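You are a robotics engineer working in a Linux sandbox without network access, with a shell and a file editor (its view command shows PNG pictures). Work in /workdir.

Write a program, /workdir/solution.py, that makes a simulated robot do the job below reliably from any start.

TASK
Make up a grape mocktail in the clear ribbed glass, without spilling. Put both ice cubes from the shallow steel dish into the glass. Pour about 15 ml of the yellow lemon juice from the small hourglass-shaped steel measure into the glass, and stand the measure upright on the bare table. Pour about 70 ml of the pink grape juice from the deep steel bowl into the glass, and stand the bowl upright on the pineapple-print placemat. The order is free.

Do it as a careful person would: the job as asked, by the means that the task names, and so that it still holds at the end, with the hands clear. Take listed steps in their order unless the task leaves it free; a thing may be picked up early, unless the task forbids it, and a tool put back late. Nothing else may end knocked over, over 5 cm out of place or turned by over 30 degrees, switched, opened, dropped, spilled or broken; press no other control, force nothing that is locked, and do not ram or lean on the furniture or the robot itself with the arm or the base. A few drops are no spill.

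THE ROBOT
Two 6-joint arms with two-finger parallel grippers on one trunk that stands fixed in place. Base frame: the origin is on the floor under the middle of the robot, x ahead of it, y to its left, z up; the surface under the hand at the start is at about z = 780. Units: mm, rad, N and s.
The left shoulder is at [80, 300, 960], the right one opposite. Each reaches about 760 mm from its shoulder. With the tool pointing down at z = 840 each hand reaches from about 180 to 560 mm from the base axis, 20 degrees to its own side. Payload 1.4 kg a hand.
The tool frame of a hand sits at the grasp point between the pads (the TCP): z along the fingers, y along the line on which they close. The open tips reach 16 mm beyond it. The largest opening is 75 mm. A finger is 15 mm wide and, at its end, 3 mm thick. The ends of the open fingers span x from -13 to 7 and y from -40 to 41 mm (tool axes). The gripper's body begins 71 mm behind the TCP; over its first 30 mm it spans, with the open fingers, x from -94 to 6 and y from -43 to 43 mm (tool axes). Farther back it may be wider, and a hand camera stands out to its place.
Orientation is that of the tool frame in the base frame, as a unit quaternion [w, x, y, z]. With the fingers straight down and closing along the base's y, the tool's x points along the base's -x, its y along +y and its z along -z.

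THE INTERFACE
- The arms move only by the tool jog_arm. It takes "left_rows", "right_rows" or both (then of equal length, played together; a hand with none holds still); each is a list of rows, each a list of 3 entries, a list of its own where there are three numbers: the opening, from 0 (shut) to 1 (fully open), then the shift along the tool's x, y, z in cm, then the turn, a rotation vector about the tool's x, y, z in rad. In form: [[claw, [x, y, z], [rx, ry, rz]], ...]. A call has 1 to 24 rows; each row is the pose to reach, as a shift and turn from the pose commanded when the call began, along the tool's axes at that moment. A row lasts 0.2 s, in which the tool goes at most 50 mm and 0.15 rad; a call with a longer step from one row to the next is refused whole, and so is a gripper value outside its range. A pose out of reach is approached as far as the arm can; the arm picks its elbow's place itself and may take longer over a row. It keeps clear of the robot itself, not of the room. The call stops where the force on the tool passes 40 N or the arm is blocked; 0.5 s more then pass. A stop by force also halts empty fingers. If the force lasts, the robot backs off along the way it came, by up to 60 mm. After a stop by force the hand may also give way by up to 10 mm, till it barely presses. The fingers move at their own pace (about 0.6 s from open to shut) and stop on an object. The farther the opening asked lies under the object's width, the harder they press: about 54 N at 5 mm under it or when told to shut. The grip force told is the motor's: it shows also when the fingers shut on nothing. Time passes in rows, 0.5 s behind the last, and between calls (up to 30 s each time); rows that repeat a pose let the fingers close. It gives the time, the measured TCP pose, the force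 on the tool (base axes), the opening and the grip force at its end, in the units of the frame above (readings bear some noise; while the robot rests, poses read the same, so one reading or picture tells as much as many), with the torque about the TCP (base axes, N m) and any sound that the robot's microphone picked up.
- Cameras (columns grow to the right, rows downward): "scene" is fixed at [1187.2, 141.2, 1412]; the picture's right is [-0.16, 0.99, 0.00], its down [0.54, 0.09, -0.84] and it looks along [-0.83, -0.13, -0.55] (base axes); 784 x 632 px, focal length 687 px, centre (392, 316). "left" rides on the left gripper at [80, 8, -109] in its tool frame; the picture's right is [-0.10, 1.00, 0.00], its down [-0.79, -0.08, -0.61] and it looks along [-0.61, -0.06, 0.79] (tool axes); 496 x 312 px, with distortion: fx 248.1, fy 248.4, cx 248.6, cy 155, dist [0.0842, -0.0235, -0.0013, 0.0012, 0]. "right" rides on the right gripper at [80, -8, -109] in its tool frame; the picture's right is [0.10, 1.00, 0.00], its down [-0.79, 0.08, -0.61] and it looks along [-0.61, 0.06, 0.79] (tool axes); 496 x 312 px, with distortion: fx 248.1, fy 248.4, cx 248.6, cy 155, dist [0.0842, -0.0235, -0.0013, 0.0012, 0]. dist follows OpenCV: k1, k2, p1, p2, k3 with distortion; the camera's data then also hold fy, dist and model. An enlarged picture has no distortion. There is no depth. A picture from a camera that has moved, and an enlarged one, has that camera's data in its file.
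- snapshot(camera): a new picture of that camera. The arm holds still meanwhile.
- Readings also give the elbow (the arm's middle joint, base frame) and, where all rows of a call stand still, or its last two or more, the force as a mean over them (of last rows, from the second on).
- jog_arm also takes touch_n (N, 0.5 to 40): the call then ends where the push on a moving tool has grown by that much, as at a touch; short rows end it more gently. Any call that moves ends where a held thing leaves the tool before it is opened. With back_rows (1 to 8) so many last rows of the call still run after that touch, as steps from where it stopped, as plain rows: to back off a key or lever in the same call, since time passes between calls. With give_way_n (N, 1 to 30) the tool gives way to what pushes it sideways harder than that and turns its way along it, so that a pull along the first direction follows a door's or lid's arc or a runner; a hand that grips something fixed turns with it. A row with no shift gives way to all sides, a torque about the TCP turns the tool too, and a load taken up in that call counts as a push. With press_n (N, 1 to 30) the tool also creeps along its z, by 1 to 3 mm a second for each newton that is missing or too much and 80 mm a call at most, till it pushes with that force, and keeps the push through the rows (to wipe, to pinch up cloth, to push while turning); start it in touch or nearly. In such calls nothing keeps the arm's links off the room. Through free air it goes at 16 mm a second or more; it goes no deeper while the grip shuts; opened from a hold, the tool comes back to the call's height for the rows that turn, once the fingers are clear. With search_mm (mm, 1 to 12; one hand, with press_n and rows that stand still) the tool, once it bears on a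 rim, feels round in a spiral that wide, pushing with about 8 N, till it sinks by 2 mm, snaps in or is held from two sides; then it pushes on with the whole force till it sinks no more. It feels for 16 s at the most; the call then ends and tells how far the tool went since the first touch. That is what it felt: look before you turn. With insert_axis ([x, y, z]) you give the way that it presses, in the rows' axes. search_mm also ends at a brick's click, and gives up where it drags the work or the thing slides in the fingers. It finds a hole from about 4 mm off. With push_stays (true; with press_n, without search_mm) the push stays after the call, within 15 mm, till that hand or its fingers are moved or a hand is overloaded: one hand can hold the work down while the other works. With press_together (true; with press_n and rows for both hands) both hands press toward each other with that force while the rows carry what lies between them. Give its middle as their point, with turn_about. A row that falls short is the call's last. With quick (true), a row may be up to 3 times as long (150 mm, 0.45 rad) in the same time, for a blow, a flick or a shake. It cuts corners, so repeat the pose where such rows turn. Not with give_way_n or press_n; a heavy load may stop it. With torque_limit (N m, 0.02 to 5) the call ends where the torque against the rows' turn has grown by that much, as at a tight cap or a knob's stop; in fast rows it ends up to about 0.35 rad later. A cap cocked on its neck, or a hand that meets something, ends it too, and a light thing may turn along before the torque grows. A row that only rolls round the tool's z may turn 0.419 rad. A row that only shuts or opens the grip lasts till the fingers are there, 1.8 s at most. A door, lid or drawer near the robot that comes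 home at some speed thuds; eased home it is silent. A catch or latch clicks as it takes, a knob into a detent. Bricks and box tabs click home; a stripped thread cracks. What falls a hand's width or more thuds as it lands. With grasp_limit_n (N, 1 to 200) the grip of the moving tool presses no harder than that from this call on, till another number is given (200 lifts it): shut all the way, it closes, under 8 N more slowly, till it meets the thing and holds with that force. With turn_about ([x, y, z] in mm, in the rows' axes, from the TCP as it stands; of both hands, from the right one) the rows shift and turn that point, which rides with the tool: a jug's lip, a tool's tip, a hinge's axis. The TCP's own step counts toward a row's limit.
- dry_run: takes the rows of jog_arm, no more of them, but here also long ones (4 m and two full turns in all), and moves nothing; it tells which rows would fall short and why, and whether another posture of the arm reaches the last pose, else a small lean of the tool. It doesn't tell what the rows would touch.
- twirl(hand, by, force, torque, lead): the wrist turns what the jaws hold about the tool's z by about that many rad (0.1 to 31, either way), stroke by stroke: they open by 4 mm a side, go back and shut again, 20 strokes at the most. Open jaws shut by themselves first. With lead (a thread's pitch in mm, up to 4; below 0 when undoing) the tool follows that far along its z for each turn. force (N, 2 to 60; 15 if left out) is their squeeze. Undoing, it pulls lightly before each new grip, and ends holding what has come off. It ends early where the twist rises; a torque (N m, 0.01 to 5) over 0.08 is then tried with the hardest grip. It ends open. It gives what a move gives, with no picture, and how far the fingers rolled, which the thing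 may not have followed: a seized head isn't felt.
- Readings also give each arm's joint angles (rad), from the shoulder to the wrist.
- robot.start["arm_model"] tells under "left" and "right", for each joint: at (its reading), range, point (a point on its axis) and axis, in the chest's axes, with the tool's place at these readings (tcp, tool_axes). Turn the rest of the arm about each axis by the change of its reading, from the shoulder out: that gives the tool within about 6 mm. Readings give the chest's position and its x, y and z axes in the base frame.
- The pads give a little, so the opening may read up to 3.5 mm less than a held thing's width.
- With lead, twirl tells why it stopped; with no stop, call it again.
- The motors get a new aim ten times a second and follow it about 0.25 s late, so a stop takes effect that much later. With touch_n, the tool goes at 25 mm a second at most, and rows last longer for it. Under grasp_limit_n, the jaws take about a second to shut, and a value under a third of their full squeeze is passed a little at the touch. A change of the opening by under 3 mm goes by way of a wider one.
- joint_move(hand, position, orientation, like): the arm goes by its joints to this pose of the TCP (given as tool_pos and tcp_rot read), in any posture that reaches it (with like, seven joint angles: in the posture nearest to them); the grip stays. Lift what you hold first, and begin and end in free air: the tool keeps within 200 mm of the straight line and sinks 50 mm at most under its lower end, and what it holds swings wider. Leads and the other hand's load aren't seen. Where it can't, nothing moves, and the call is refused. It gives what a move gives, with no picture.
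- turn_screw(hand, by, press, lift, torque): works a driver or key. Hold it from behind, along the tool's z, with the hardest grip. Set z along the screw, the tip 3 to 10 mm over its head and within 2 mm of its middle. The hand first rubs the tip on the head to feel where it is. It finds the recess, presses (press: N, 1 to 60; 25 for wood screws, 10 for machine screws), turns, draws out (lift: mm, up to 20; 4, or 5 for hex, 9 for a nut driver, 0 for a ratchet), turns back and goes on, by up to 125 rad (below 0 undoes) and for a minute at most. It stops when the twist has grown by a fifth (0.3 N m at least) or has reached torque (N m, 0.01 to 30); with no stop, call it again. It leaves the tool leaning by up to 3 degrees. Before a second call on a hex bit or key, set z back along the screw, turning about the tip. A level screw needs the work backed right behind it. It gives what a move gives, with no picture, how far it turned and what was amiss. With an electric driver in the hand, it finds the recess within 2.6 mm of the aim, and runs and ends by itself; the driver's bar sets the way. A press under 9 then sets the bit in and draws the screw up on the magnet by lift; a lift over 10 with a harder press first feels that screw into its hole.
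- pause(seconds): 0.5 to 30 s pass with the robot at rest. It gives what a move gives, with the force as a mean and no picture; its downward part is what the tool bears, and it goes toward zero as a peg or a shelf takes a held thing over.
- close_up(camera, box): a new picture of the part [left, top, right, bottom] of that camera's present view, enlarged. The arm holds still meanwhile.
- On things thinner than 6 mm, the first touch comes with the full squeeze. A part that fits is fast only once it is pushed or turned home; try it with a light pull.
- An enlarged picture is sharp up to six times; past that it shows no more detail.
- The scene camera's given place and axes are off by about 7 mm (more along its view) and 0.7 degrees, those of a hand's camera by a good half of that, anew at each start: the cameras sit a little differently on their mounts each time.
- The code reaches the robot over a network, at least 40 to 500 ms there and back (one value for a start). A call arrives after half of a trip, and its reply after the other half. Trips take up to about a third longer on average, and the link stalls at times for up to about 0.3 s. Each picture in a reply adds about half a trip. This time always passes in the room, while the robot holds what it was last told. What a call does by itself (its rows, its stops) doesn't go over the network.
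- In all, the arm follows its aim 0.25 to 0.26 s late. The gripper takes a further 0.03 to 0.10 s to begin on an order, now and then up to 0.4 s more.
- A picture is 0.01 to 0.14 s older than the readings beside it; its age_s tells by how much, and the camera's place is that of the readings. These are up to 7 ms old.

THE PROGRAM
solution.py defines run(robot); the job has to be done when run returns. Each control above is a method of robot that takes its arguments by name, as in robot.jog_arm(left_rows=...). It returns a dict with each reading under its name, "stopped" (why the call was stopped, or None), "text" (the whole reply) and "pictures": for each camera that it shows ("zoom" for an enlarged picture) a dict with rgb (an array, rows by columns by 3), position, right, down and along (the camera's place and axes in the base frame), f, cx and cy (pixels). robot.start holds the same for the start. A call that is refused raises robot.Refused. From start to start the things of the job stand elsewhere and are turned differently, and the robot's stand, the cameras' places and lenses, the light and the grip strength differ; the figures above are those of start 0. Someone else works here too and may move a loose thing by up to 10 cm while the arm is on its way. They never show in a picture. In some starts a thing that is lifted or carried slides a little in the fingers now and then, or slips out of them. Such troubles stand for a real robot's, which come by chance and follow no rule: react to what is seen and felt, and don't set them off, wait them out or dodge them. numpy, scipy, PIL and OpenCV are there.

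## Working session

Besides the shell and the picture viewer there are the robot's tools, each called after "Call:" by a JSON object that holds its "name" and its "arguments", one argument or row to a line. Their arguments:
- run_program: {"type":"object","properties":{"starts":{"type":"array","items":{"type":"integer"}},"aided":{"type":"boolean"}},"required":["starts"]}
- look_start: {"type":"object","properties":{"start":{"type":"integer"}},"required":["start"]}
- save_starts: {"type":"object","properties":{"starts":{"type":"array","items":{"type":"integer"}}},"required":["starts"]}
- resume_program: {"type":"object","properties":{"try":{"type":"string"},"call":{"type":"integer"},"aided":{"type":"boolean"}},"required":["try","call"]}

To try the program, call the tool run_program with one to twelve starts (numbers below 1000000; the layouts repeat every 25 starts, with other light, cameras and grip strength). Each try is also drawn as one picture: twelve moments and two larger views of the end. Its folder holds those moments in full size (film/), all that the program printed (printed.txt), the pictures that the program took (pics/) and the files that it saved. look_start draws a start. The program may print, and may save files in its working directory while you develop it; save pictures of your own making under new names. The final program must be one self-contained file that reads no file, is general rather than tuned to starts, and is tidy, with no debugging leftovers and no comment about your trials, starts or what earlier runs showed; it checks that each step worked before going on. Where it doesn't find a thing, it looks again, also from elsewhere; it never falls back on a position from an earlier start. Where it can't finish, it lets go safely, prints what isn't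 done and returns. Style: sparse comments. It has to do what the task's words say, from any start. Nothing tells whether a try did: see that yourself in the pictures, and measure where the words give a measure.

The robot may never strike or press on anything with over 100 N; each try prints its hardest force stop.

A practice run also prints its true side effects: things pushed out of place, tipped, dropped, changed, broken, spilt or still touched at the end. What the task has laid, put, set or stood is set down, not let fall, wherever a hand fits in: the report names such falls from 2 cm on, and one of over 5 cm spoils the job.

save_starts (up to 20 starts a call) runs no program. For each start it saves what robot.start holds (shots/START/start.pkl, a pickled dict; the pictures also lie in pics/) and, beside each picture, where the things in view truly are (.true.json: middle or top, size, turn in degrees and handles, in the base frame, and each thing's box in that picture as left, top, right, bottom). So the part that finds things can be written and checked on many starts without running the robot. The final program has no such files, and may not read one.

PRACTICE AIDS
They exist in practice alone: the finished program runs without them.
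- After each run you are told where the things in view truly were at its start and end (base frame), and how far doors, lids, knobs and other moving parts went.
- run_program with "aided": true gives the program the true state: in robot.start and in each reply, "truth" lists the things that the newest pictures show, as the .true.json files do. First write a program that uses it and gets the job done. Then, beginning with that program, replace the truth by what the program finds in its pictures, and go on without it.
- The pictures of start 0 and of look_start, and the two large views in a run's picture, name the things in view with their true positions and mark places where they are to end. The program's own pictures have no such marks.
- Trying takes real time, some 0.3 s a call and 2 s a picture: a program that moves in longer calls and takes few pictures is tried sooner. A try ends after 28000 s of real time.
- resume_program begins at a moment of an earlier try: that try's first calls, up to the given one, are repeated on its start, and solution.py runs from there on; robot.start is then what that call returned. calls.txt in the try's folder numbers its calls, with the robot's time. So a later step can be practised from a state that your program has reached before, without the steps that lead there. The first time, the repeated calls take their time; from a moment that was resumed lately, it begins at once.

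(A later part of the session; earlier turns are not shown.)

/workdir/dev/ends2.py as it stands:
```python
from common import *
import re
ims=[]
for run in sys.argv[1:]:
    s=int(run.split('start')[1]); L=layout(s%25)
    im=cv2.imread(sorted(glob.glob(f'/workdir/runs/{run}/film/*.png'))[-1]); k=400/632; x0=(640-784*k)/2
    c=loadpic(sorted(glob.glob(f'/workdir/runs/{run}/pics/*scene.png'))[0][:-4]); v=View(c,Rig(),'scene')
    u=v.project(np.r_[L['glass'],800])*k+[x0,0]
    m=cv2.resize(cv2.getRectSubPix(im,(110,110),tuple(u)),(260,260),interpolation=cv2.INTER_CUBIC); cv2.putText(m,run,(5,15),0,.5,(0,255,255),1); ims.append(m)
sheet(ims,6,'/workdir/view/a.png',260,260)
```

```bash
cd /workdir; for r in $(ls runs | grep ^041_); do echo "== $r: $(head -c 600 runs/$r/printed.txt)"; done; cd dev; R=$(ls ../runs | grep ^041_); timeout 500 python amounts2.py $R; cp ../view/a.png ../view/amounts041.png; python glass2.py $R; cp ../view/a.png ../view/glass041.png; python cubes2.py $R; cp ../view/a.png ../view/cubes041.png; cp ../view/b.png ../view/endsb041.png; python ends2.py $R; cp ../view/a.png ../view/ends041.png
```

```text
== 041_start124: 
== 041_start126: 
== 041_start127: 
== 041_start128: 
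== 041_start129: 
== 041_start132: 
== 041_start133: 
== 041_start134: 
== 041_start135: 
== 041_start136: 
== 041_start155: 
== 041_start156: 
041_start124 measure [('184', 8.75), ('193', 8.5), ('198', 5.5), ('216', 24.0)] = 14.3 ml | bowl 59.8 = 83.0 ml
041_start126 measure [('200', 8.5), ('209', 8.75), ('234', 27.5)] = 16.6 ml | bowl 56.9 = 66.2 ml
041_start127 measure [('179', 8.25), ('189', 8.75), ('193', 12.25), ('213', 24.75)] = 14.8 ml | bowl 59.2 = 80.3 ml
041_start128 measure [('198', 8.75), ('209', 9.0), ('214', 5.75), ('231', 26.25)] = 15.8 ml | bowl 58.1 = 73.8 ml
041_start129 measure [('194', 8.75), ('207', 8.5), ('212', 11.25), ('228', 27.75)] = 16.7 ml | bowl 58.0 = 73.1 ml
041_start132 measure [('205', 8.5), ('217', 8.75), ('221', 12.5), ('242', 26.75)] = 16.1 ml | bowl 58.2 = 74.6 ml
041_start133 measure [('182', 8.0), ('191', 8.5), ('212', 24.5)] = 14.6 ml | bowl 57.9 = 72.3 ml
041_start134 measure [('191', 8.75), ('198', 8.75), ('208', 8.75), ('213', 6.0), ('231', 27.25)] = 16.4 ml | bowl 58.0 = 73.1 ml
041_start135 measure [('187', 8.5), ('198', 8.75), ('220', 26.5)] = 16.0 ml | bowl 58.0 = 73.1 ml
041_start136 measure [('186', 8.25), ('194', 8.75), ('199', 5.75), ('215', 25.5)] = 15.3 ml | bowl 58.0 = 73.1 ml
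041_start155 measure [('187', 8.75), ('194', 8.75), ('201', 8.75), ('230', 29.0)] = 17.5 ml | bowl 58.8 = 77.5 ml
041_start156 measure [('195', 8.75), ('205', 8.75), ('231', 24.5)] = 14.6 ml | bowl 58.0 = 73.1 ml
041_start124 tan 1.17 height 59.8 
041_start126 tan 1.07 height 48.1 
041_start127 tan 1.01 height 54.3 
041_start128 tan 1.40 height 53.0 
041_start129 tan 0.86 height 52.1 
041_start132 tan 1.01 height 44.0 
041_start133 tan 0.94 height 50.2 
041_start134 tan 1.08 height 52.4 
041_start135 tan 0.86 height 52.6 
041_start136 tan 1.00 height 50.7 
041_start155 tan 1.03 height 53.1 
041_start156 tan 1.32 height 49.9 
```

View /workdir/view/glass041.png

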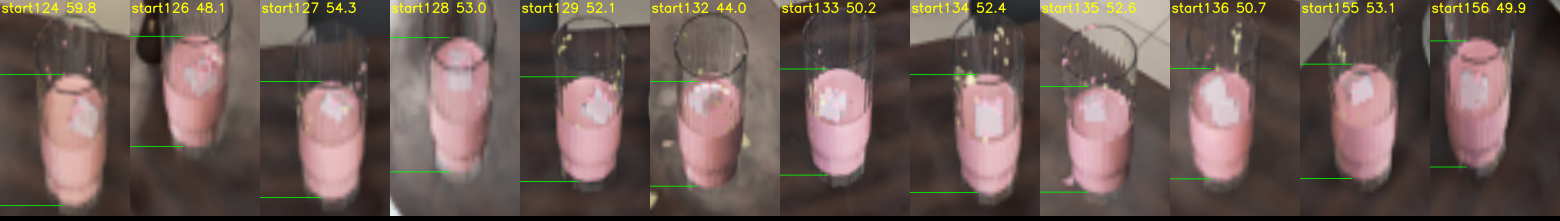

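View /workdir/view/endsb041.png

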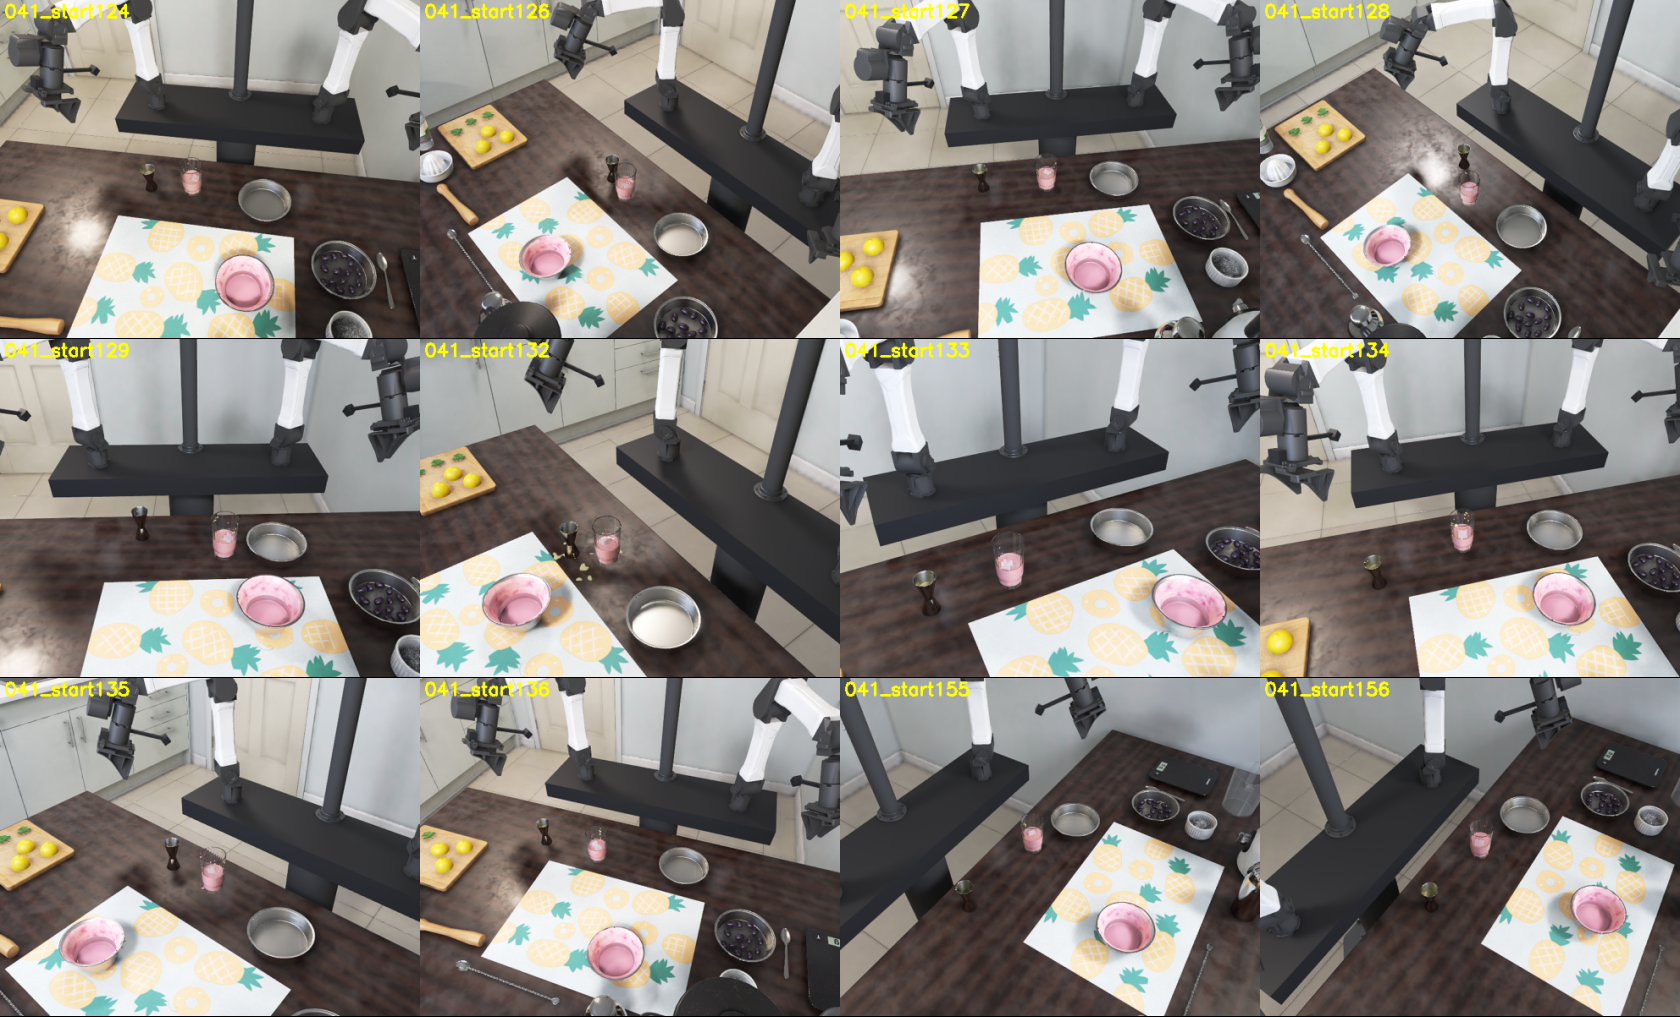

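View /workdir/view/ends041.png

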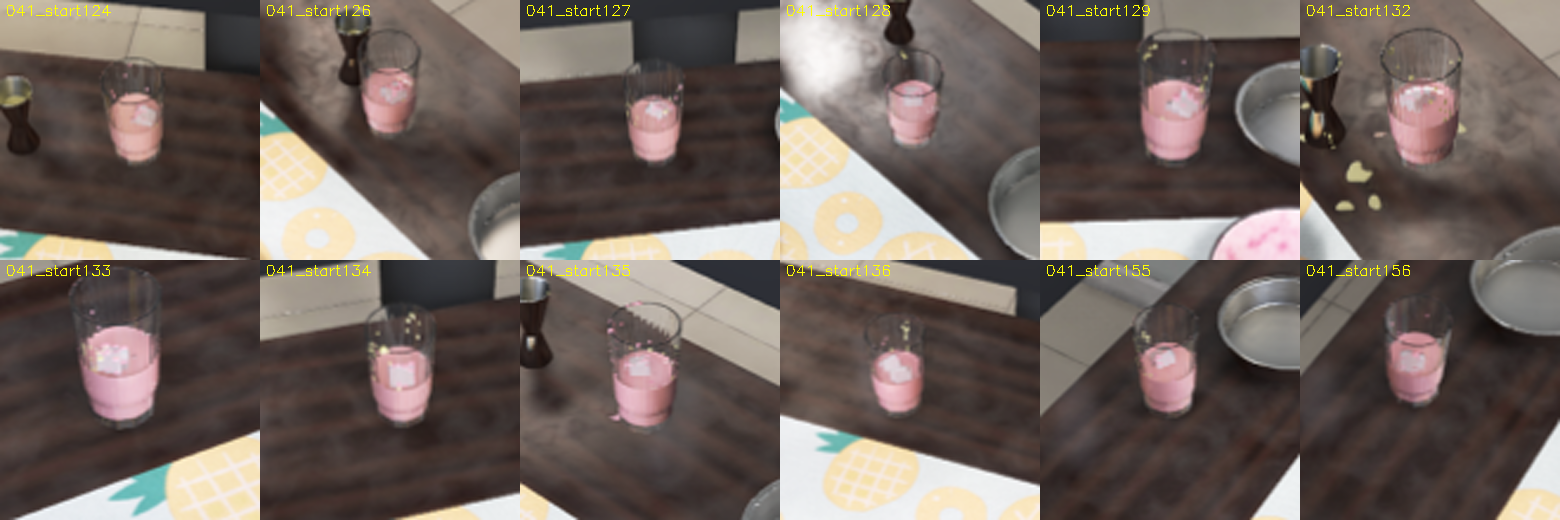

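View /workdir/view/cubes041.png

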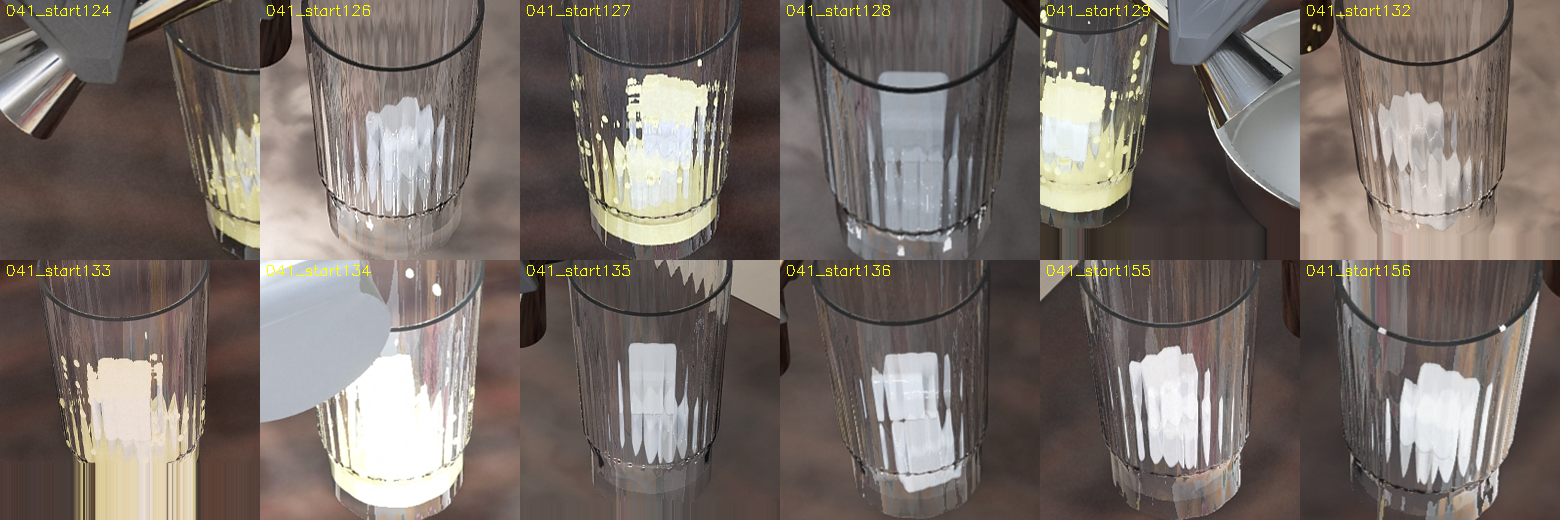

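```bash
cd /workdir; cat dev/p.py; sed -n '150,343p' runs/041_start132/calls.txt | cut -c1-60 | awk '{printf "%s %s %s | ", $1,$2,$4} NR%6==0{print ""}'; ls runs/041_start132/pics | tr '\n' ' '
```

```text
from common import *
ims=[]
for arg in sys.argv[1:]:
    run,sel=arg.split(':'); F=sorted(glob.glob(f'/workdir/runs/{run}/pics/*.png'))
    if '..' in sel: a,b=sel.split('..'); F=F[int(a):int(b) if b else None]
    else: F=[f for f in F if int(f.split('/')[-1][:3]) in map(int,sel.split(','))]
    for f in F:
        im=cv2.imread(f); cv2.putText(im,run[-3:]+' '+f.split('/')[-1][:-4],(5,30),0,im.shape[1]/600,(0,255,255),2); ims.append(im)
c=2 if len(ims)<=4 else 4 if len(ims)<=12 else 6
sheet(ims,c,'/workdir/view/a.png',1560//c,int(1560/c*.8))
150 243.0 jog_arm | 151 245.3 jog_arm | 152 245.4 close_up | 153 245.8 close_up | 154 246.1 close_up | 155 249.6 jog_arm | 
156 255.0 jog_arm | 157 255.2 close_up | 158 255.6 close_up | 159 255.9 close_up | 160 261.4 jog_arm | 161 265.3 jog_arm | 
162 265.5 close_up | 163 265.8 close_up | 164 266.2 close_up | 165 266.5 close_up | 166 266.8 close_up | 167 267.1 close_up | 
168 269.0 jog_arm | 169 269.1 close_up | 170 269.4 close_up | 171 271.1 jog_arm | 172 273.6 jog_arm | 173 274.5 jog_arm | 
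174 275.4 jog_arm | 175 276.3 jog_arm | 176 276.5 close_up | 177 276.8 close_up | 178 278.4 jog_arm | 179 280.1 jog_arm | 
180 282.7 jog_arm | 181 285.0 jog_arm | 182 285.2 close_up | 183 285.4 close_up | 184 285.8 close_up | 185 286.2 close_up | 
186 286.5 close_up | 187 286.9 close_up | 188 287.2 close_up | 189 290.5 jog_arm | 190 293.0 jog_arm | 191 293.2 close_up | 
192 293.5 close_up | 193 294.8 close_up | 194 295.1 close_up | 195 296.5 jog_arm | 196 297.4 jog_arm | 197 298.7 jog_arm | 
198 301.4 jog_arm | 199 301.6 close_up | 200 301.8 close_up | 201 305.4 jog_arm | 202 307.7 jog_arm | 203 310.8 jog_arm | 
204 312.9 jog_arm | 205 313.1 close_up | 206 313.3 close_up | 207 313.7 close_up | 208 314.1 close_up | 209 314.4 close_up | 
210 317.0 jog_arm | 211 317.2 close_up | 212 317.5 close_up | 213 320.1 jog_arm | 214 321.1 jog_arm | 215 321.9 jog_arm | 
216 322.8 jog_arm | 217 324.3 jog_arm | 218 325.4 jog_arm | 219 326.8 jog_arm | 220 329.5 jog_arm | 221 331.2 jog_arm | 
222 331.4 close_up | 223 331.8 close_up | 224 332.2 close_up | 225 332.6 close_up | 226 336.4 jog_arm | 227 341.9 jog_arm | 
228 342.1 close_up | 229 342.5 close_up | 230 342.8 close_up | 231 343.2 close_up | 232 343.4 close_up | 233 345.7 jog_arm | 
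234 345.9 close_up | 235 346.2 close_up | 236 347.8 jog_arm | 237 348.7 jog_arm | 238 350.8 jog_arm | 239 351.6 jog_arm | 
240 352.5 jog_arm | 241 353.4 jog_arm | 242 354.3 jog_arm | 243 354.5 close_up | 244 355.9 jog_arm | 245 357.6 jog_arm | 
246 357.7 close_up | 247 358.0 close_up | 248 363.6 jog_arm | 249 363.9 close_up | 250 368.6 jog_arm | 251 371.9 jog_arm | 
252 372.1 close_up | 253 374.1 close_up | 254 374.4 close_up | 255 376.8 jog_arm | 256 377.0 close_up | 257 383.9 close_up | 
258 384.2 close_up | 259 388.4 jog_arm | 260 390.9 jog_arm | 261 391.8 jog_arm | 262 392.7 jog_arm | 263 393.5 jog_arm | 
264 394.4 jog_arm | 265 395.9 jog_arm | 266 397.0 jog_arm | 267 398.2 jog_arm | 268 400.5 jog_arm | 269 402.5 jog_arm | 
270 402.7 close_up | 271 403.1 close_up | 272 406.5 jog_arm | 273 412.0 jog_arm | 274 412.2 close_up | 275 412.6 close_up | 
276 413.0 close_up | 277 413.4 close_up | 278 413.6 close_up | 279 415.9 jog_arm | 280 416.1 close_up | 281 416.4 close_up | 
282 418.1 jog_arm | 283 420.2 jog_arm | 284 421.1 jog_arm | 285 421.3 close_up | 286 422.8 jog_arm | 287 424.4 jog_arm | 
288 427.0 jog_arm | 289 430.3 jog_arm | 290 430.5 close_up | 291 430.8 close_up | 292 431.1 close_up | 293 431.4 close_up | 
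294 431.8 close_up | 295 437.3 jog_arm | 296 437.6 close_up | 297 443.7 jog_arm | 298 445.8 jog_arm | 299 449.1 jog_arm | 
300 449.3 close_up | 301 449.6 close_up | 302 450.8 close_up | 303 452.3 jog_arm | 304 453.1 jog_arm | 305 454.0 jog_arm | 
306 455.1 jog_arm | 307 458.1 jog_arm | 308 460.8 jog_arm | 309 461.0 close_up | 310 461.3 close_up | 311 464.1 jog_arm | 
312 466.8 jog_arm | 313 469.1 jog_arm | 314 472.8 jog_arm | 315 473.0 close_up | 316 473.3 close_up | 317 473.6 close_up | 
318 477.3 jog_arm | 319 477.5 close_up | 320 477.9 close_up | 321 478.2 close_up | 322 478.5 close_up | 323 479.7 jog_arm | 
324 483.2 jog_arm | 325 485.1 jog_arm | 326 485.3 close_up | 327 485.7 close_up | 328 486.0 close_up | 329 488.6 jog_arm | 
330 488.8 close_up | 331 489.1 close_up | 332 491.5 jog_arm | 333 492.4 jog_arm | 334 493.9 jog_arm | 335 494.9 jog_arm | 
336 496.2 jog_arm | 337 498.5 jog_arm | 338 500.6 jog_arm | 339 500.7 close_up | 340 501.1 close_up | 341 504.7 jog_arm | 
342 504.9 close_up | 343 505.2 close_up | 000_left.json 000_left.png 000_right.json 000_right.png 000_scene.json 000_scene.png 004_scene.json 004_scene.png 008_scene.json 008_scene.png 009_zoom.json 009_zoom.png 012_zoom.json 012_zoom.png 015_right.json 015_right.png 019_right.json 019_right.png 022_right.json 022_right.png 025_right.json 025_right.png 028_right.json 028_right.png 030_right.json 030_right.png 033_right.json 033_right.png 038_zoom.json 038_zoom.png 042_left.json 042_left.png 045_left.json 045_left.png 049_left.json 049_left.png 052_left.json 052_left.png 054_left.json 054_left.png 057_left.json 057_left.png 059_left.json 059_left.png 062_left.json 062_left.png 065_scene.json 065_scene.png 066_zoom.json 066_zoom.png 068_zoom.json 068_zoom.png 069_scene.json 069_scene.png 070_zoom.json 070_zoom.png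 071_zoom.json 071_zoom.png 072_scene.json 072_scene.png 073_zoom.json 073_zoom.png 074_zoom.json 074_zoom.png 075_scene.json 075_scene.png 076_zoom.json 076_zoom.png 078_zoom.json 078_zoom.png 079_zoom.json 079_zoom.png 080_zoom.json 080_zoom.png 084_zoom.json 084_zoom.png 088_zoom.json 088_zoom.png 089_zoom.json 089_zoom.png 097_zoom.json 097_zoom.png 098_zoom.json 098_zoom.png 111_zoom.json 111_zoom.png 112_zoom.json 112_zoom.png 113_zoom.json 113_zoom.png 114_zoom.json 114_zoom.png 115_zoom.json 115_zoom.png 116_zoom.json 116_zoom.png 117_zoom.json 117_zoom.png 118_zoom.json 118_zoom.png 119_zoom.json 119_zoom.png 120_zoom.json 120_zoom.png 124_zoom.json 124_zoom.png 125_zoom.json 125_zoom.png 129_zoom.json 129_zoom.png 130_zoom.json 130_zoom.png 131_zoom.json 131_zoom.png 135_zoom.json 135_zoom.png 139_zoom.json 139_zoom.png 140_zoom.json 140_zoom.png 141_zoom.json 141_zoom.png 148_zoom.json 148_zoom.png 159_zoom.json 159_zoom.png 160_zoom.json 160_zoom.png 161_zoom.json 161_zoom.png 162_zoom.json 162_zoom.png 163_zoom.json 163_zoom.png 164_zoom.json 164_zoom.png 165_zoom.json 165_zoom.png 166_zoom.json 166_zoom.png 167_zoom.json 167_zoom.png 173_zoom.json 173_zoom.png 174_zoom.json 174_zoom.png 178_zoom.json 178_zoom.png 179_zoom.json 179_zoom.png 180_zoom.json 180_zoom.png 184_zoom.json 184_zoom.png 185_zoom.json 185_zoom.png 186_zoom.json 186_zoom.png 189_zoom.json 189_zoom.png 190_zoom.json 190_zoom.png 191_zoom.json 191_zoom.png 192_zoom.json 192_zoom.png 193_zoom.json 193_zoom.png 194_zoom.json 194_zoom.png 197_zoom.json 197_zoom.png 198_zoom.json 198_zoom.png 204_zoom.json 204_zoom.png 205_zoom.json 205_zoom.png 211_zoom.json 211_zoom.png 212_zoom.json 212_zoom.png 213_zoom.json 213_zoom.png 214_zoom.json 214_zoom.png 215_zoom.json 215_zoom.png 216_zoom.json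 216_zoom.png 217_zoom.json 217_zoom.png 220_zoom.json 220_zoom.png 221_zoom.json 221_zoom.png 222_zoom.json 222_zoom.png 223_zoom.json 223_zoom.png 229_zoom.json 229_zoom.png 230_zoom.json 230_zoom.png 235_zoom.json 235_zoom.png 236_zoom.json 236_zoom.png 237_zoom.json 237_zoom.png 238_zoom.json 238_zoom.png 239_zoom.json 239_zoom.png 241_zoom.json 241_zoom.png 242_zoom.json 242_zoom.png 253_zoom.json 253_zoom.png 254_zoom.json 254_zoom.png 255_zoom.json 255_zoom.png 256_zoom.json 256_zoom.png 260_zoom.json 260_zoom.png 261_zoom.json 261_zoom.png 262_zoom.json 262_zoom.png 263_zoom.json 263_zoom.png 264_zoom.json 264_zoom.png 266_zoom.json 266_zoom.png 267_zoom.json 267_zoom.png 276_zoom.json 276_zoom.png 279_zoom.json 279_zoom.png 280_zoom.json 280_zoom.png 282_zoom.json 282_zoom.png 285_zoom.json 285_zoom.png 286_zoom.json 286_zoom.png 288_zoom.json 288_zoom.png 290_zoom.json 290_zoom.png 291_zoom.json 291_zoom.png 292_zoom.json 292_zoom.png 305_zoom.json 305_zoom.png 306_zoom.json 306_zoom.png 309_zoom.json 309_zoom.png 310_zoom.json 310_zoom.png 311_zoom.json 311_zoom.png 312_zoom.json 312_zoom.png 313_zoom.json 313_zoom.png 316_zoom.json 316_zoom.png 317_zoom.json 317_zoom.png 321_zoom.json 321_zoom.png 326_zoom.json 326_zoom.png 327_zoom.json 327_zoom.png 328_zoom.json 328_zoom.png 329_zoom.json 329_zoom.png 330_zoom.json 330_zoom.png 332_zoom.json 332_zoom.png 337_zoom.json 337_zoom.png 338_zoom.json 338_zoom.png 339_zoom.json 339_zoom.png 346_zoom.json 346_zoom.png 347_zoom.json 347_zoom.png 353_zoom.json 353_zoom.png 354_zoom.json 354_zoom.png 355_zoom.json 355_zoom.png 357_zoom.json 357_zoom.png 358_zoom.json 358_zoom.png 359_zoom.json 359_zoom.png 360_zoom.json 360_zoom.png 364_zoom.json 364_zoom.png 365_zoom.json 365_zoom.png 366_zoom.json 366_zoom.png 368_zoom.json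 368_zoom.png 369_zoom.json 369_zoom.png 378_zoom.json 378_zoom.png 379_zoom.json 379_zoom.png 381_zoom.json 381_zoom.png 382_zoom.json 382_zoom.png 
```

View /workdir/runs/041_start132/film.png

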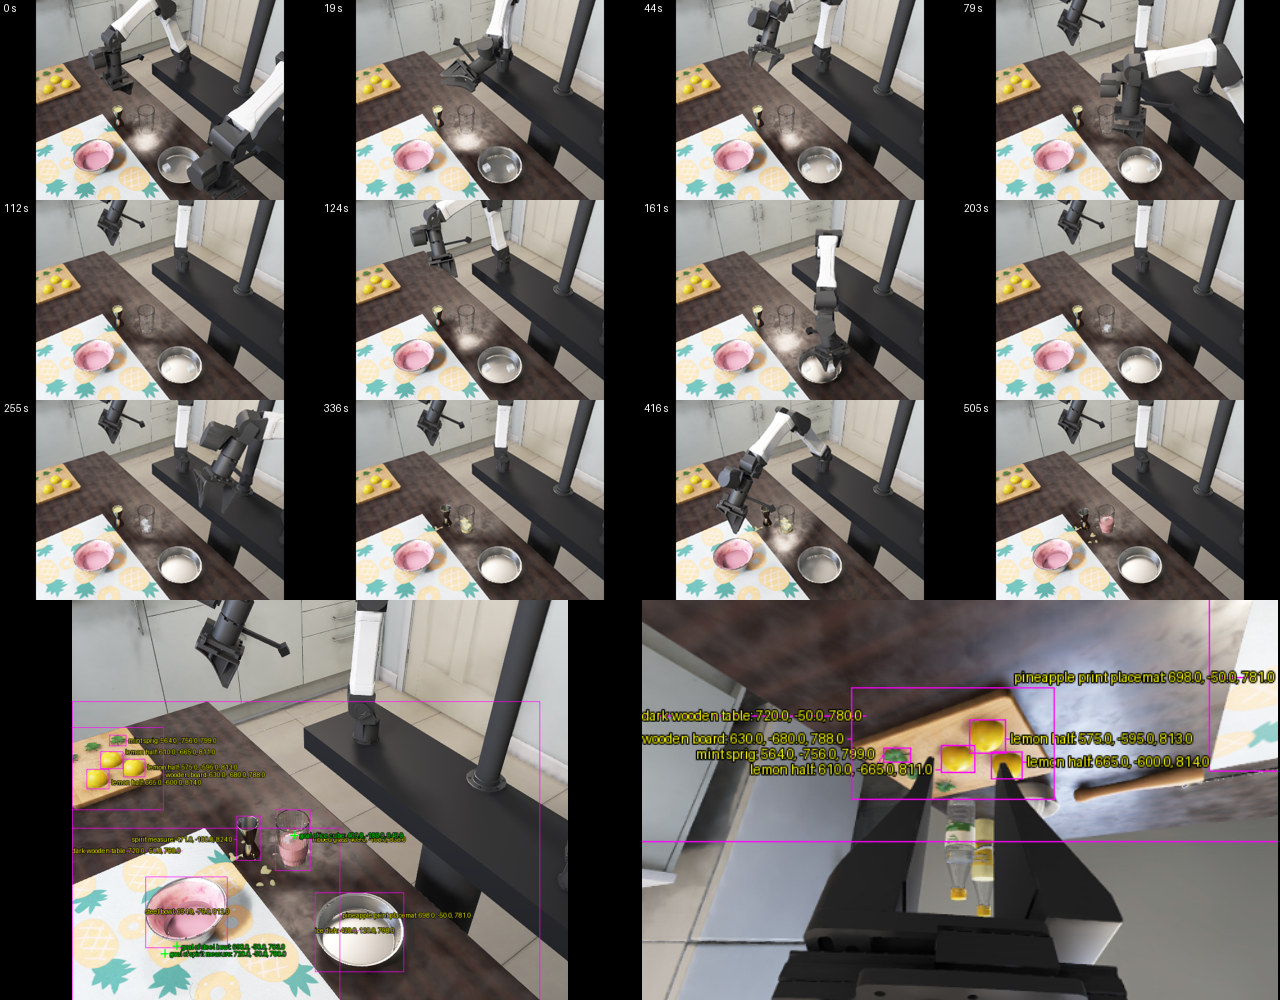

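```bash
cd /workdir/dev; python p.py 041_start132:204,205,211,212,213,214,215,216,217,220,221,222,223,229,230,235,236,237,238,239,241,242,253,254
```

```text
(no output)
```

View /workdir/view/a.png

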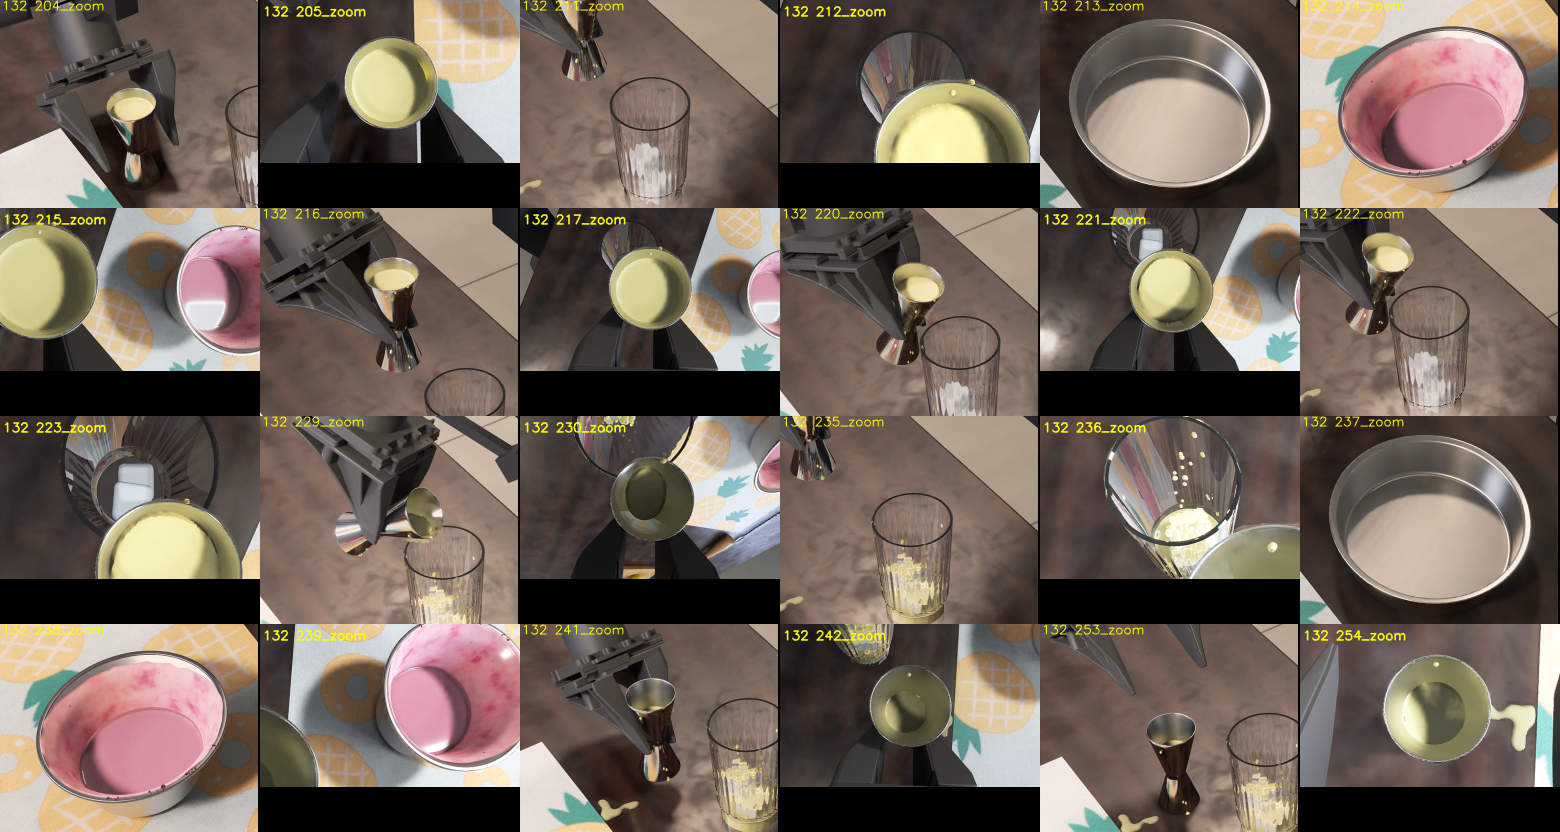

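```bash
cd /workdir/dev; python p.py 041_start132:255,256,260,261,262,263,264,266,267,276,279,280,282,285,286,288,290,291,292,305,306,309,310,311,312,313,316,317,321,326
```

```text
(no output)
```

View /workdir/view/a.png

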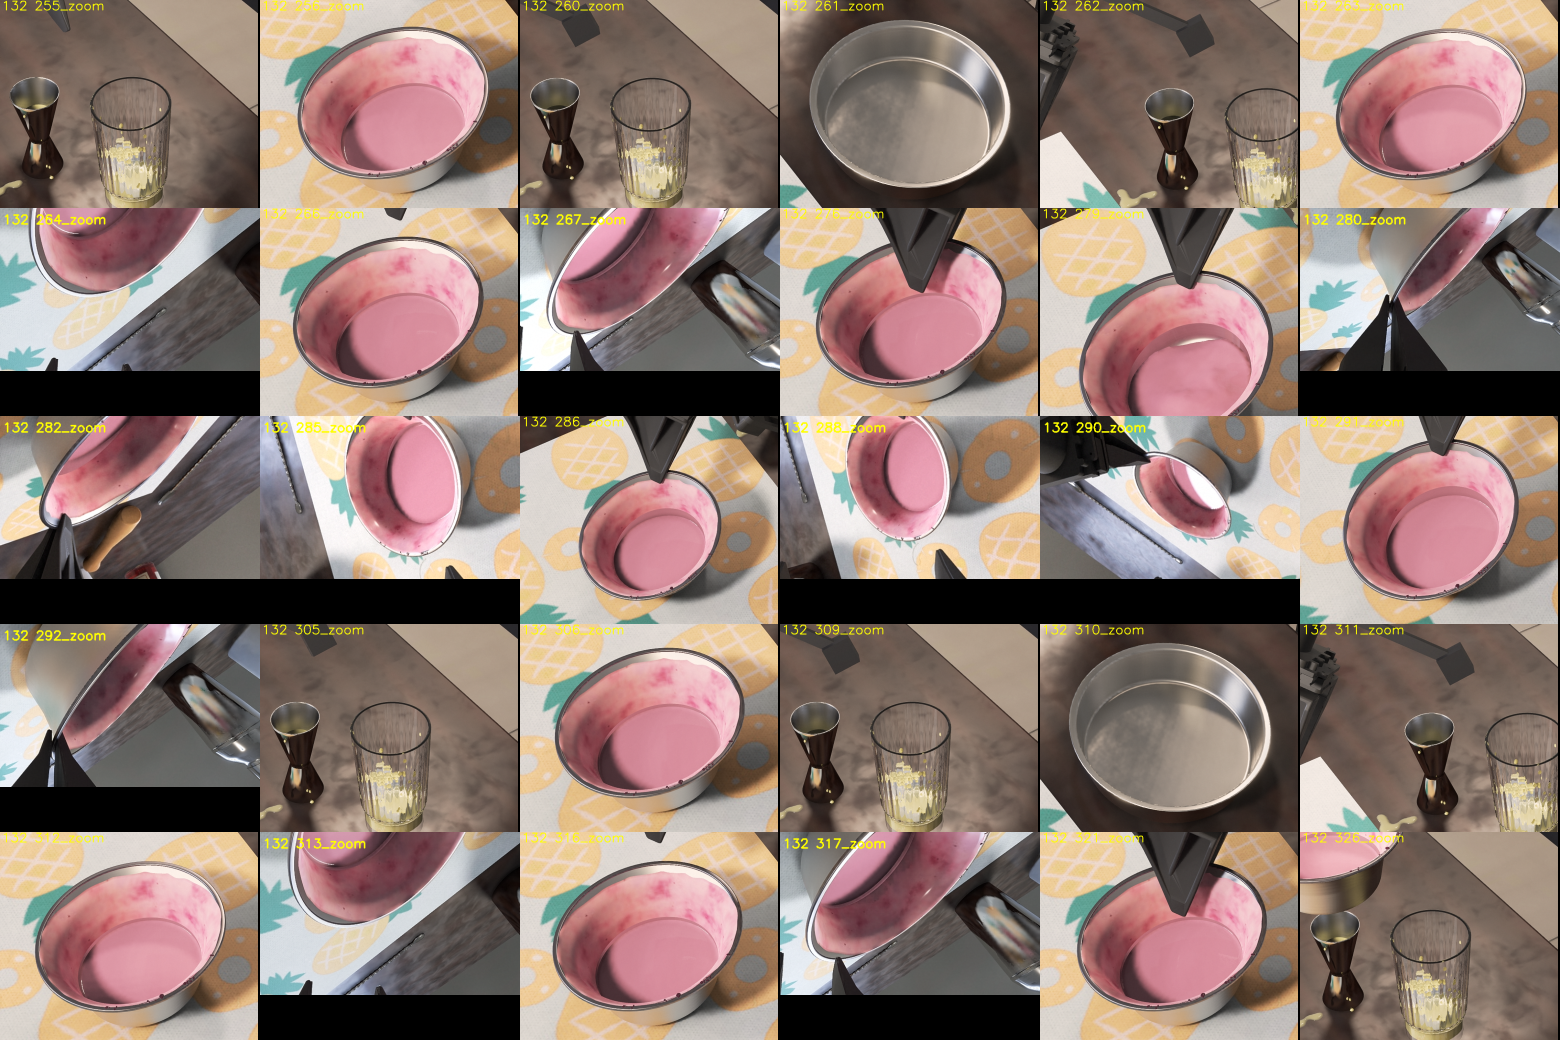

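```bash
cd /workdir; ls runs/041_start132/film; for r in 041_start124 041_start127 040_start116; do echo; echo == $r; tail -48 runs/$r/calls.txt | awk '{printf "%s %s %s | ", $1,$2,$4} NR%8==0{print ""}'; done; echo; sed -n '120,186p' runs/041_start132/calls.txt | awk '{printf "%s %s %s | ", $1,$2,$4} NR%8==0{print ""}'; echo; cat build.sh; ls exp; cat exp/log.py; cat runs/041_start132/pics/205_zoom.json
```

```text
00_0s.png
01_19s.png
02_44s.png
03_79s.png
04_112s.png
05_124s.png
06_161s.png
07_203s.png
08_255s.png
09_336s.png
10_416s.png
11_505s.png

== 041_start124
207 392.2 jog_arm | 208 393.3 jog_arm | 209 394.6 jog_arm | 210 395.2 close_up | 211 397.0 jog_arm | 212 399.1 jog_arm | 213 401.9 jog_arm | 214 405.8 jog_arm | 
215 409.6 jog_arm | 216 410.1 close_up | 217 410.9 close_up | 218 411.7 close_up | 219 412.5 close_up | 220 416.1 jog_arm | 221 419.6 jog_arm | 222 420.1 close_up | 
223 420.8 close_up | 224 422.5 close_up | 225 424.4 jog_arm | 226 425.6 jog_arm | 227 429.0 jog_arm | 228 432.0 jog_arm | 229 432.5 close_up | 230 433.2 close_up | 
231 436.6 jog_arm | 232 439.6 jog_arm | 233 442.3 jog_arm | 234 446.2 jog_arm | 235 449.9 jog_arm | 236 453.4 jog_arm | 237 454.0 close_up | 238 457.7 jog_arm | 
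239 460.6 jog_arm | 240 461.1 close_up | 241 461.9 close_up | 242 464.8 jog_arm | 243 466.0 jog_arm | 244 467.1 jog_arm | 245 468.9 jog_arm | 246 470.4 jog_arm | 
247 472.9 jog_arm | 248 475.5 jog_arm | 249 477.7 jog_arm | 250 478.3 close_up | 251 479.1 close_up | 252 484.1 jog_arm | 253 484.6 close_up | 254 485.3 close_up | 

== 041_start127
207 331.8 jog_arm | 208 332.8 jog_arm | 209 333.7 jog_arm | 210 336.1 jog_arm | 211 337.1 jog_arm | 212 338.0 jog_arm | 213 339.0 jog_arm | 214 339.9 jog_arm | 
215 340.2 close_up | 216 341.8 jog_arm | 217 343.5 jog_arm | 218 346.2 jog_arm | 219 350.9 jog_arm | 220 351.1 close_up | 221 351.6 close_up | 222 352.1 close_up | 
223 352.6 close_up | 224 353.0 close_up | 225 356.4 jog_arm | 226 359.8 jog_arm | 227 360.0 close_up | 228 360.4 close_up | 229 361.8 close_up | 230 363.3 jog_arm | 
231 366.5 jog_arm | 232 369.2 jog_arm | 233 369.5 close_up | 234 369.9 close_up | 235 372.9 jog_arm | 236 375.7 jog_arm | 237 378.4 jog_arm | 238 383.2 jog_arm | 
239 383.4 close_up | 240 386.2 jog_arm | 241 386.5 close_up | 242 386.9 close_up | 243 389.7 jog_arm | 244 390.6 jog_arm | 245 392.3 jog_arm | 246 393.6 jog_arm | 
247 395.0 jog_arm | 248 397.4 jog_arm | 249 399.5 jog_arm | 250 399.8 close_up | 251 400.3 close_up | 252 405.3 jog_arm | 253 405.5 close_up | 254 406.0 close_up | 

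== 040_start116
230 368.0 jog_arm | 231 368.2 close_up | 232 368.5 close_up | 233 370.2 jog_arm | 234 371.1 jog_arm | 235 373.2 jog_arm | 236 373.4 close_up | 237 374.9 jog_arm | 
238 376.6 jog_arm | 239 379.1 jog_arm | 240 382.7 jog_arm | 241 386.2 jog_arm | 242 386.4 close_up | 243 386.8 close_up | 244 387.1 close_up | 245 387.5 close_up | 
246 387.8 close_up | 247 390.9 jog_arm | 248 394.2 jog_arm | 249 394.4 close_up | 250 394.8 close_up | 251 396.0 close_up | 252 397.5 jog_arm | 253 400.6 jog_arm | 
254 403.3 jog_arm | 255 403.5 close_up | 256 403.8 close_up | 257 406.9 jog_arm | 258 409.6 jog_arm | 259 412.6 jog_arm | 260 416.1 jog_arm | 261 419.6 jog_arm | 
262 419.8 close_up | 263 422.5 jog_arm | 264 422.7 close_up | 265 423.0 close_up | 266 425.6 jog_arm | 267 426.5 jog_arm | 268 428.0 jog_arm | 269 429.1 jog_arm | 
270 430.4 jog_arm | 271 432.7 jog_arm | 272 434.6 jog_arm | 273 434.8 close_up | 274 435.2 close_up | 275 437.8 jog_arm | 276 438.0 close_up | 277 438.4 close_up | 

120 212.3 jog_arm | 121 213.2 jog_arm | 122 214.3 jog_arm | 123 215.2 jog_arm | 124 215.4 close_up | 125 216.9 jog_arm | 126 218.6 jog_arm | 127 219.4 jog_arm | 
128 220.3 jog_arm | 129 221.2 jog_arm | 130 223.0 jog_arm | 131 225.3 jog_arm | 132 227.4 jog_arm | 133 231.9 jog_arm | 134 232.1 close_up | 135 232.4 close_up | 
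136 232.8 close_up | 137 233.1 close_up | 138 233.4 close_up | 139 233.8 close_up | 140 234.2 close_up | 141 234.5 close_up | 142 234.8 close_up | 143 236.4 jog_arm | 
144 238.2 jog_arm | 145 239.1 jog_arm | 146 240.0 jog_arm | 147 240.2 close_up | 148 240.5 close_up | 149 241.7 jog_arm | 150 243.0 jog_arm | 151 245.3 jog_arm | 
152 245.4 close_up | 153 245.8 close_up | 154 246.1 close_up | 155 249.6 jog_arm | 156 255.0 jog_arm | 157 255.2 close_up | 158 255.6 close_up | 159 255.9 close_up | 
160 261.4 jog_arm | 161 265.3 jog_arm | 162 265.5 close_up | 163 265.8 close_up | 164 266.2 close_up | 165 266.5 close_up | 166 266.8 close_up | 167 267.1 close_up | 
168 269.0 jog_arm | 169 269.1 close_up | 170 269.4 close_up | 171 271.1 jog_arm | 172 273.6 jog_arm | 173 274.5 jog_arm | 174 275.4 jog_arm | 175 276.3 jog_arm | 
176 276.5 close_up | 177 276.8 close_up | 178 278.4 jog_arm | 179 280.1 jog_arm | 180 282.7 jog_arm | 181 285.0 jog_arm | 182 285.2 close_up | 183 285.4 close_up | 
184 285.8 close_up | 185 286.2 close_up | 186 286.5 close_up | 
#!/bin/bash
# usage: build.sh exp/eN.py [try call]
cd /workdir; cat src/*.py $1 exp/tape.py > solution.py
if [ -n "$2" ]; then echo "RESUME=('$2',$3)" >> solution.py; else echo "RESUME=()" >> solution.py; fi
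auto.py
calib.py
count_020_start25
e1.py
e2.py
e3.py
e4.py
e40.py
e5.py
e6.py
e7.py
e8.py
e9.py
faults.py
faults2.py
faults3.py
ice.py
lab.py
lock
log.py
move0.py
rig0.py
shape.py
tape.py
variants.json

# ---- development only: log ----
import time as _time, traceback as _tb, pickle
np.set_printoptions(precision=1,suppress=True,linewidth=200)
_J=[]; _LOG=[]; _SHOTS=[]
def _log(*a):
    r=_J[0].body.robot
    if not _LOG: _LOG.append(open('log.txt','w'))
    print(f'{r.n:4} {r.clock:5.0f}',*a,file=_LOG[0],flush=True)
def _true(name):
    return [(t['centre'],t['tilt']) for t in _J[0].body.robot.truth or [] if name.split()[-1] in t['name'] and 'grape' not in t['name']]
def _spy(cls,name,after=None,before=None):
    f=getattr(cls,name) if cls else globals()[name]
    def g(*a,**k):
        if before: before(*a,**k)
        try: out=f(*a,**k)
        except Exception as e:
            if not hasattr(e,'logged'):
                e.logged=1; _log('!!',name,type(e).__name__,e,[f.name for f in _tb.extract_tb(e.__traceback__) if f.name!='g'])
                if isinstance(e,Trouble): print(_J[0].body.robot.n,'!!',name,str(e)[:110])
            raise
        if after: after(out,*a,**k)
        return out
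    setattr(cls,name,g) if cls else globals().__setitem__(name,g)
_spy(Job,'__init__',lambda o,s,r:(_J.clear(),_J.append(s),_LOG.clear(),_SHOTS.clear()))
for _n in ('take_cube','drop_cube','take','pour','stand','add_ice','add_juice'):
    _spy(Job,_n,None,lambda s,*a,_n=_n,**k:_log('==',_n,getattr(a[0],'name','') if a else ''))
_spy(Job,'plan_take',lambda o,s,v:_log('plan',o[0].side,'grip',origin(o[1]),'axis',o[1][:3,2]*10))
_spy(Job,'come_above',lambda o,s,p:_log('above',o[0],len(o[1]),s.arm.side,s.arm.q))
def _held(o,s,**k): _log('HELD',place(o,[0,0,-s.held.height/2]),'tilt',round(lean(o)/DEG,1),'true',_true(s.held.name),'change',origin(s._g@inverse(s.grip)),turn_of(s._g@inverse(s.grip))/DEG,'opening',s.arm.opening,'dz %.0f'%origin(s.grip-s.first_grip)[2])
_spy(Job,'regard',_held,lambda s,**k:setattr(s,'_g',s.grip))
_spy(Arm,'grip',lambda o,s,op,**k:_log('grip',round(op),'->',s.opening,'miss',origin(s.tool())-origin(s.rig.tool(s.side,s.goal))))
_spy(Body,'calibrate',lambda o,s:_log('calibrated chi',round((s.rig.x**2).sum()),len(s.overview)))
_spy(Body,'look_from_elsewhere',lambda o,s,arm,*a:_log('  elsewhere',arm.side,o))
_spy(Scout,'locate',lambda o,s,v,**k:_log('locate',v.name,v.at,_true(v.name)))
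_spy(Scout,'search',None,lambda s,v:_log('search',v.name))
_spy(Scout,'stray_cubes',None,lambda s,v:_log('stray',v))
_spy(None,'fit_standing',lambda o,w,v,spot:_log('  fit',v.name,w.camera,w.n,o[0]-spot,'%.2f'%o[1],'shown %.1f'%w.sees(spot+v.ring()).mean()))
_spy(None,'fit_slip',lambda o,views,v,tool,grip:_SHOTS.append(('held',[w.n for w in views],v.name,tool,grip)))
_spy(None,'fit_finely',lambda o,views,v,rough,side:_log('  fit_held',[(w.camera,w.n) for w in views],round(lean(rough)/DEG,1),o is not None))
_spy(None,'find_cubes',lambda o,w,*a:_log('  cubes',w.camera,w.n,[('%.2f'%c,origin(p)[:2].round().tolist()) for c,p in o[:3]],_true('cube')))
_spy(Scout,'sightings',lambda o,s,v,*a:_SHOTS.extend(('stands',w.n,v.name,at) for w,at in o or []) or o is None and _log('  hidden',v.name))
def _shot(o,s,*a,**k): o.n=s.robot.n; _SHOTS.append(('view',o.n,o.q))
_spy(Body,'shoot',_shot)
_run0=run
def run(robot):
    t=_time.time()
    try:
        _run0(robot)
        g=_J[0].glass
        if g.at is not None: _J[0].body.shoot('scene',np.vstack([g.at+g.ring(),g.at-115*UP+150*heading(around(12))]))
    finally:
        _log('end',round(_time.time()-t)); pickle.dump((_J[0].rig.x,_J[0].rig.mat_guess,_SHOTS),open('shots.pkl','wb'))
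_spy(None,'shore_support',lambda o,w,v,d:_log('  shore',w.camera,w.n,d,'%.2f'%o))
_spy(Body,'calibrate_arm',lambda o,s,a,*r:_log('arm',a.side,'found',len(o),'shots',len(s.overview)))
{"position": [485.2, -215.0, 954.7], "right": [1.0, -0.0043, 0.0047], "down": [-0.0042, -0.9993, -0.0377], "along": [0.0049, 0.0377, -0.9993], "f": 369.6, "cx": 226.0, "cy": 189.0, "age_s": 0.037}
```

```bash
cd /workdir; python - <<'E'
import cv2,glob,numpy as np
F=sorted(glob.glob('runs/041_start132/film/*.png'))
ims=[cv2.resize(cv2.imread(f)[180:320,200:360],None,fx=3.2,fy=3.2,interpolation=cv2.INTER_CUBIC) for f in (F[8],F[9],F[-1])]
cv2.imwrite('view/a.png',np.hstack(ims))
E
```

```text
(no output)
```

View /workdir/view/a.png

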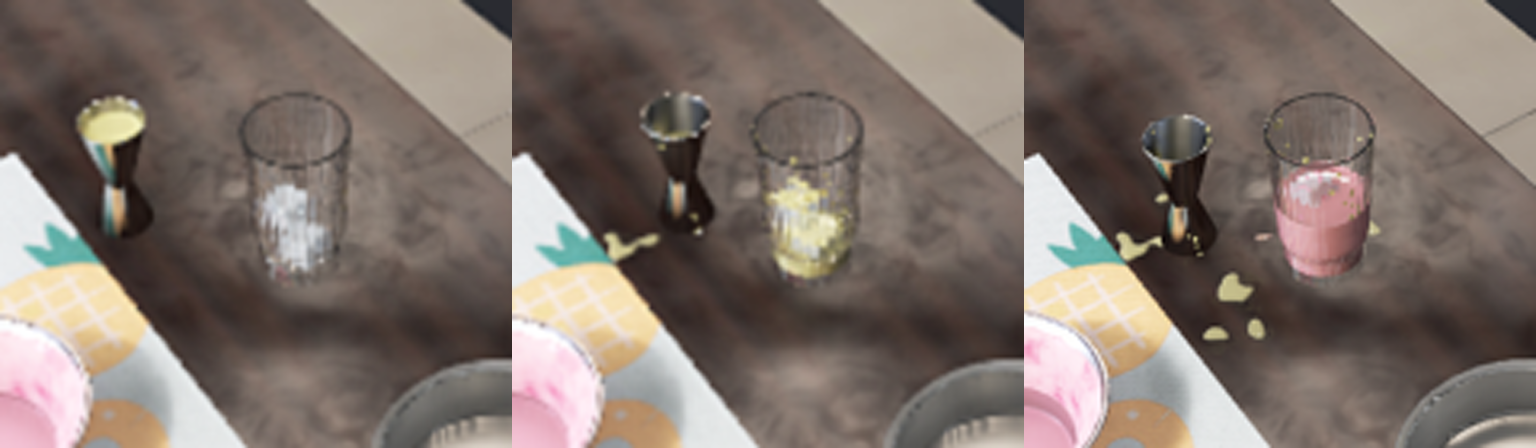

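```bash
cd /workdir/dev; python p.py 041_start132:326,327,328,329,330,332,337,338,339,346,347,353,354,355,357,358,359,360,364,365,366,368,369,378,379,381,382
```

```text
(no output)
```

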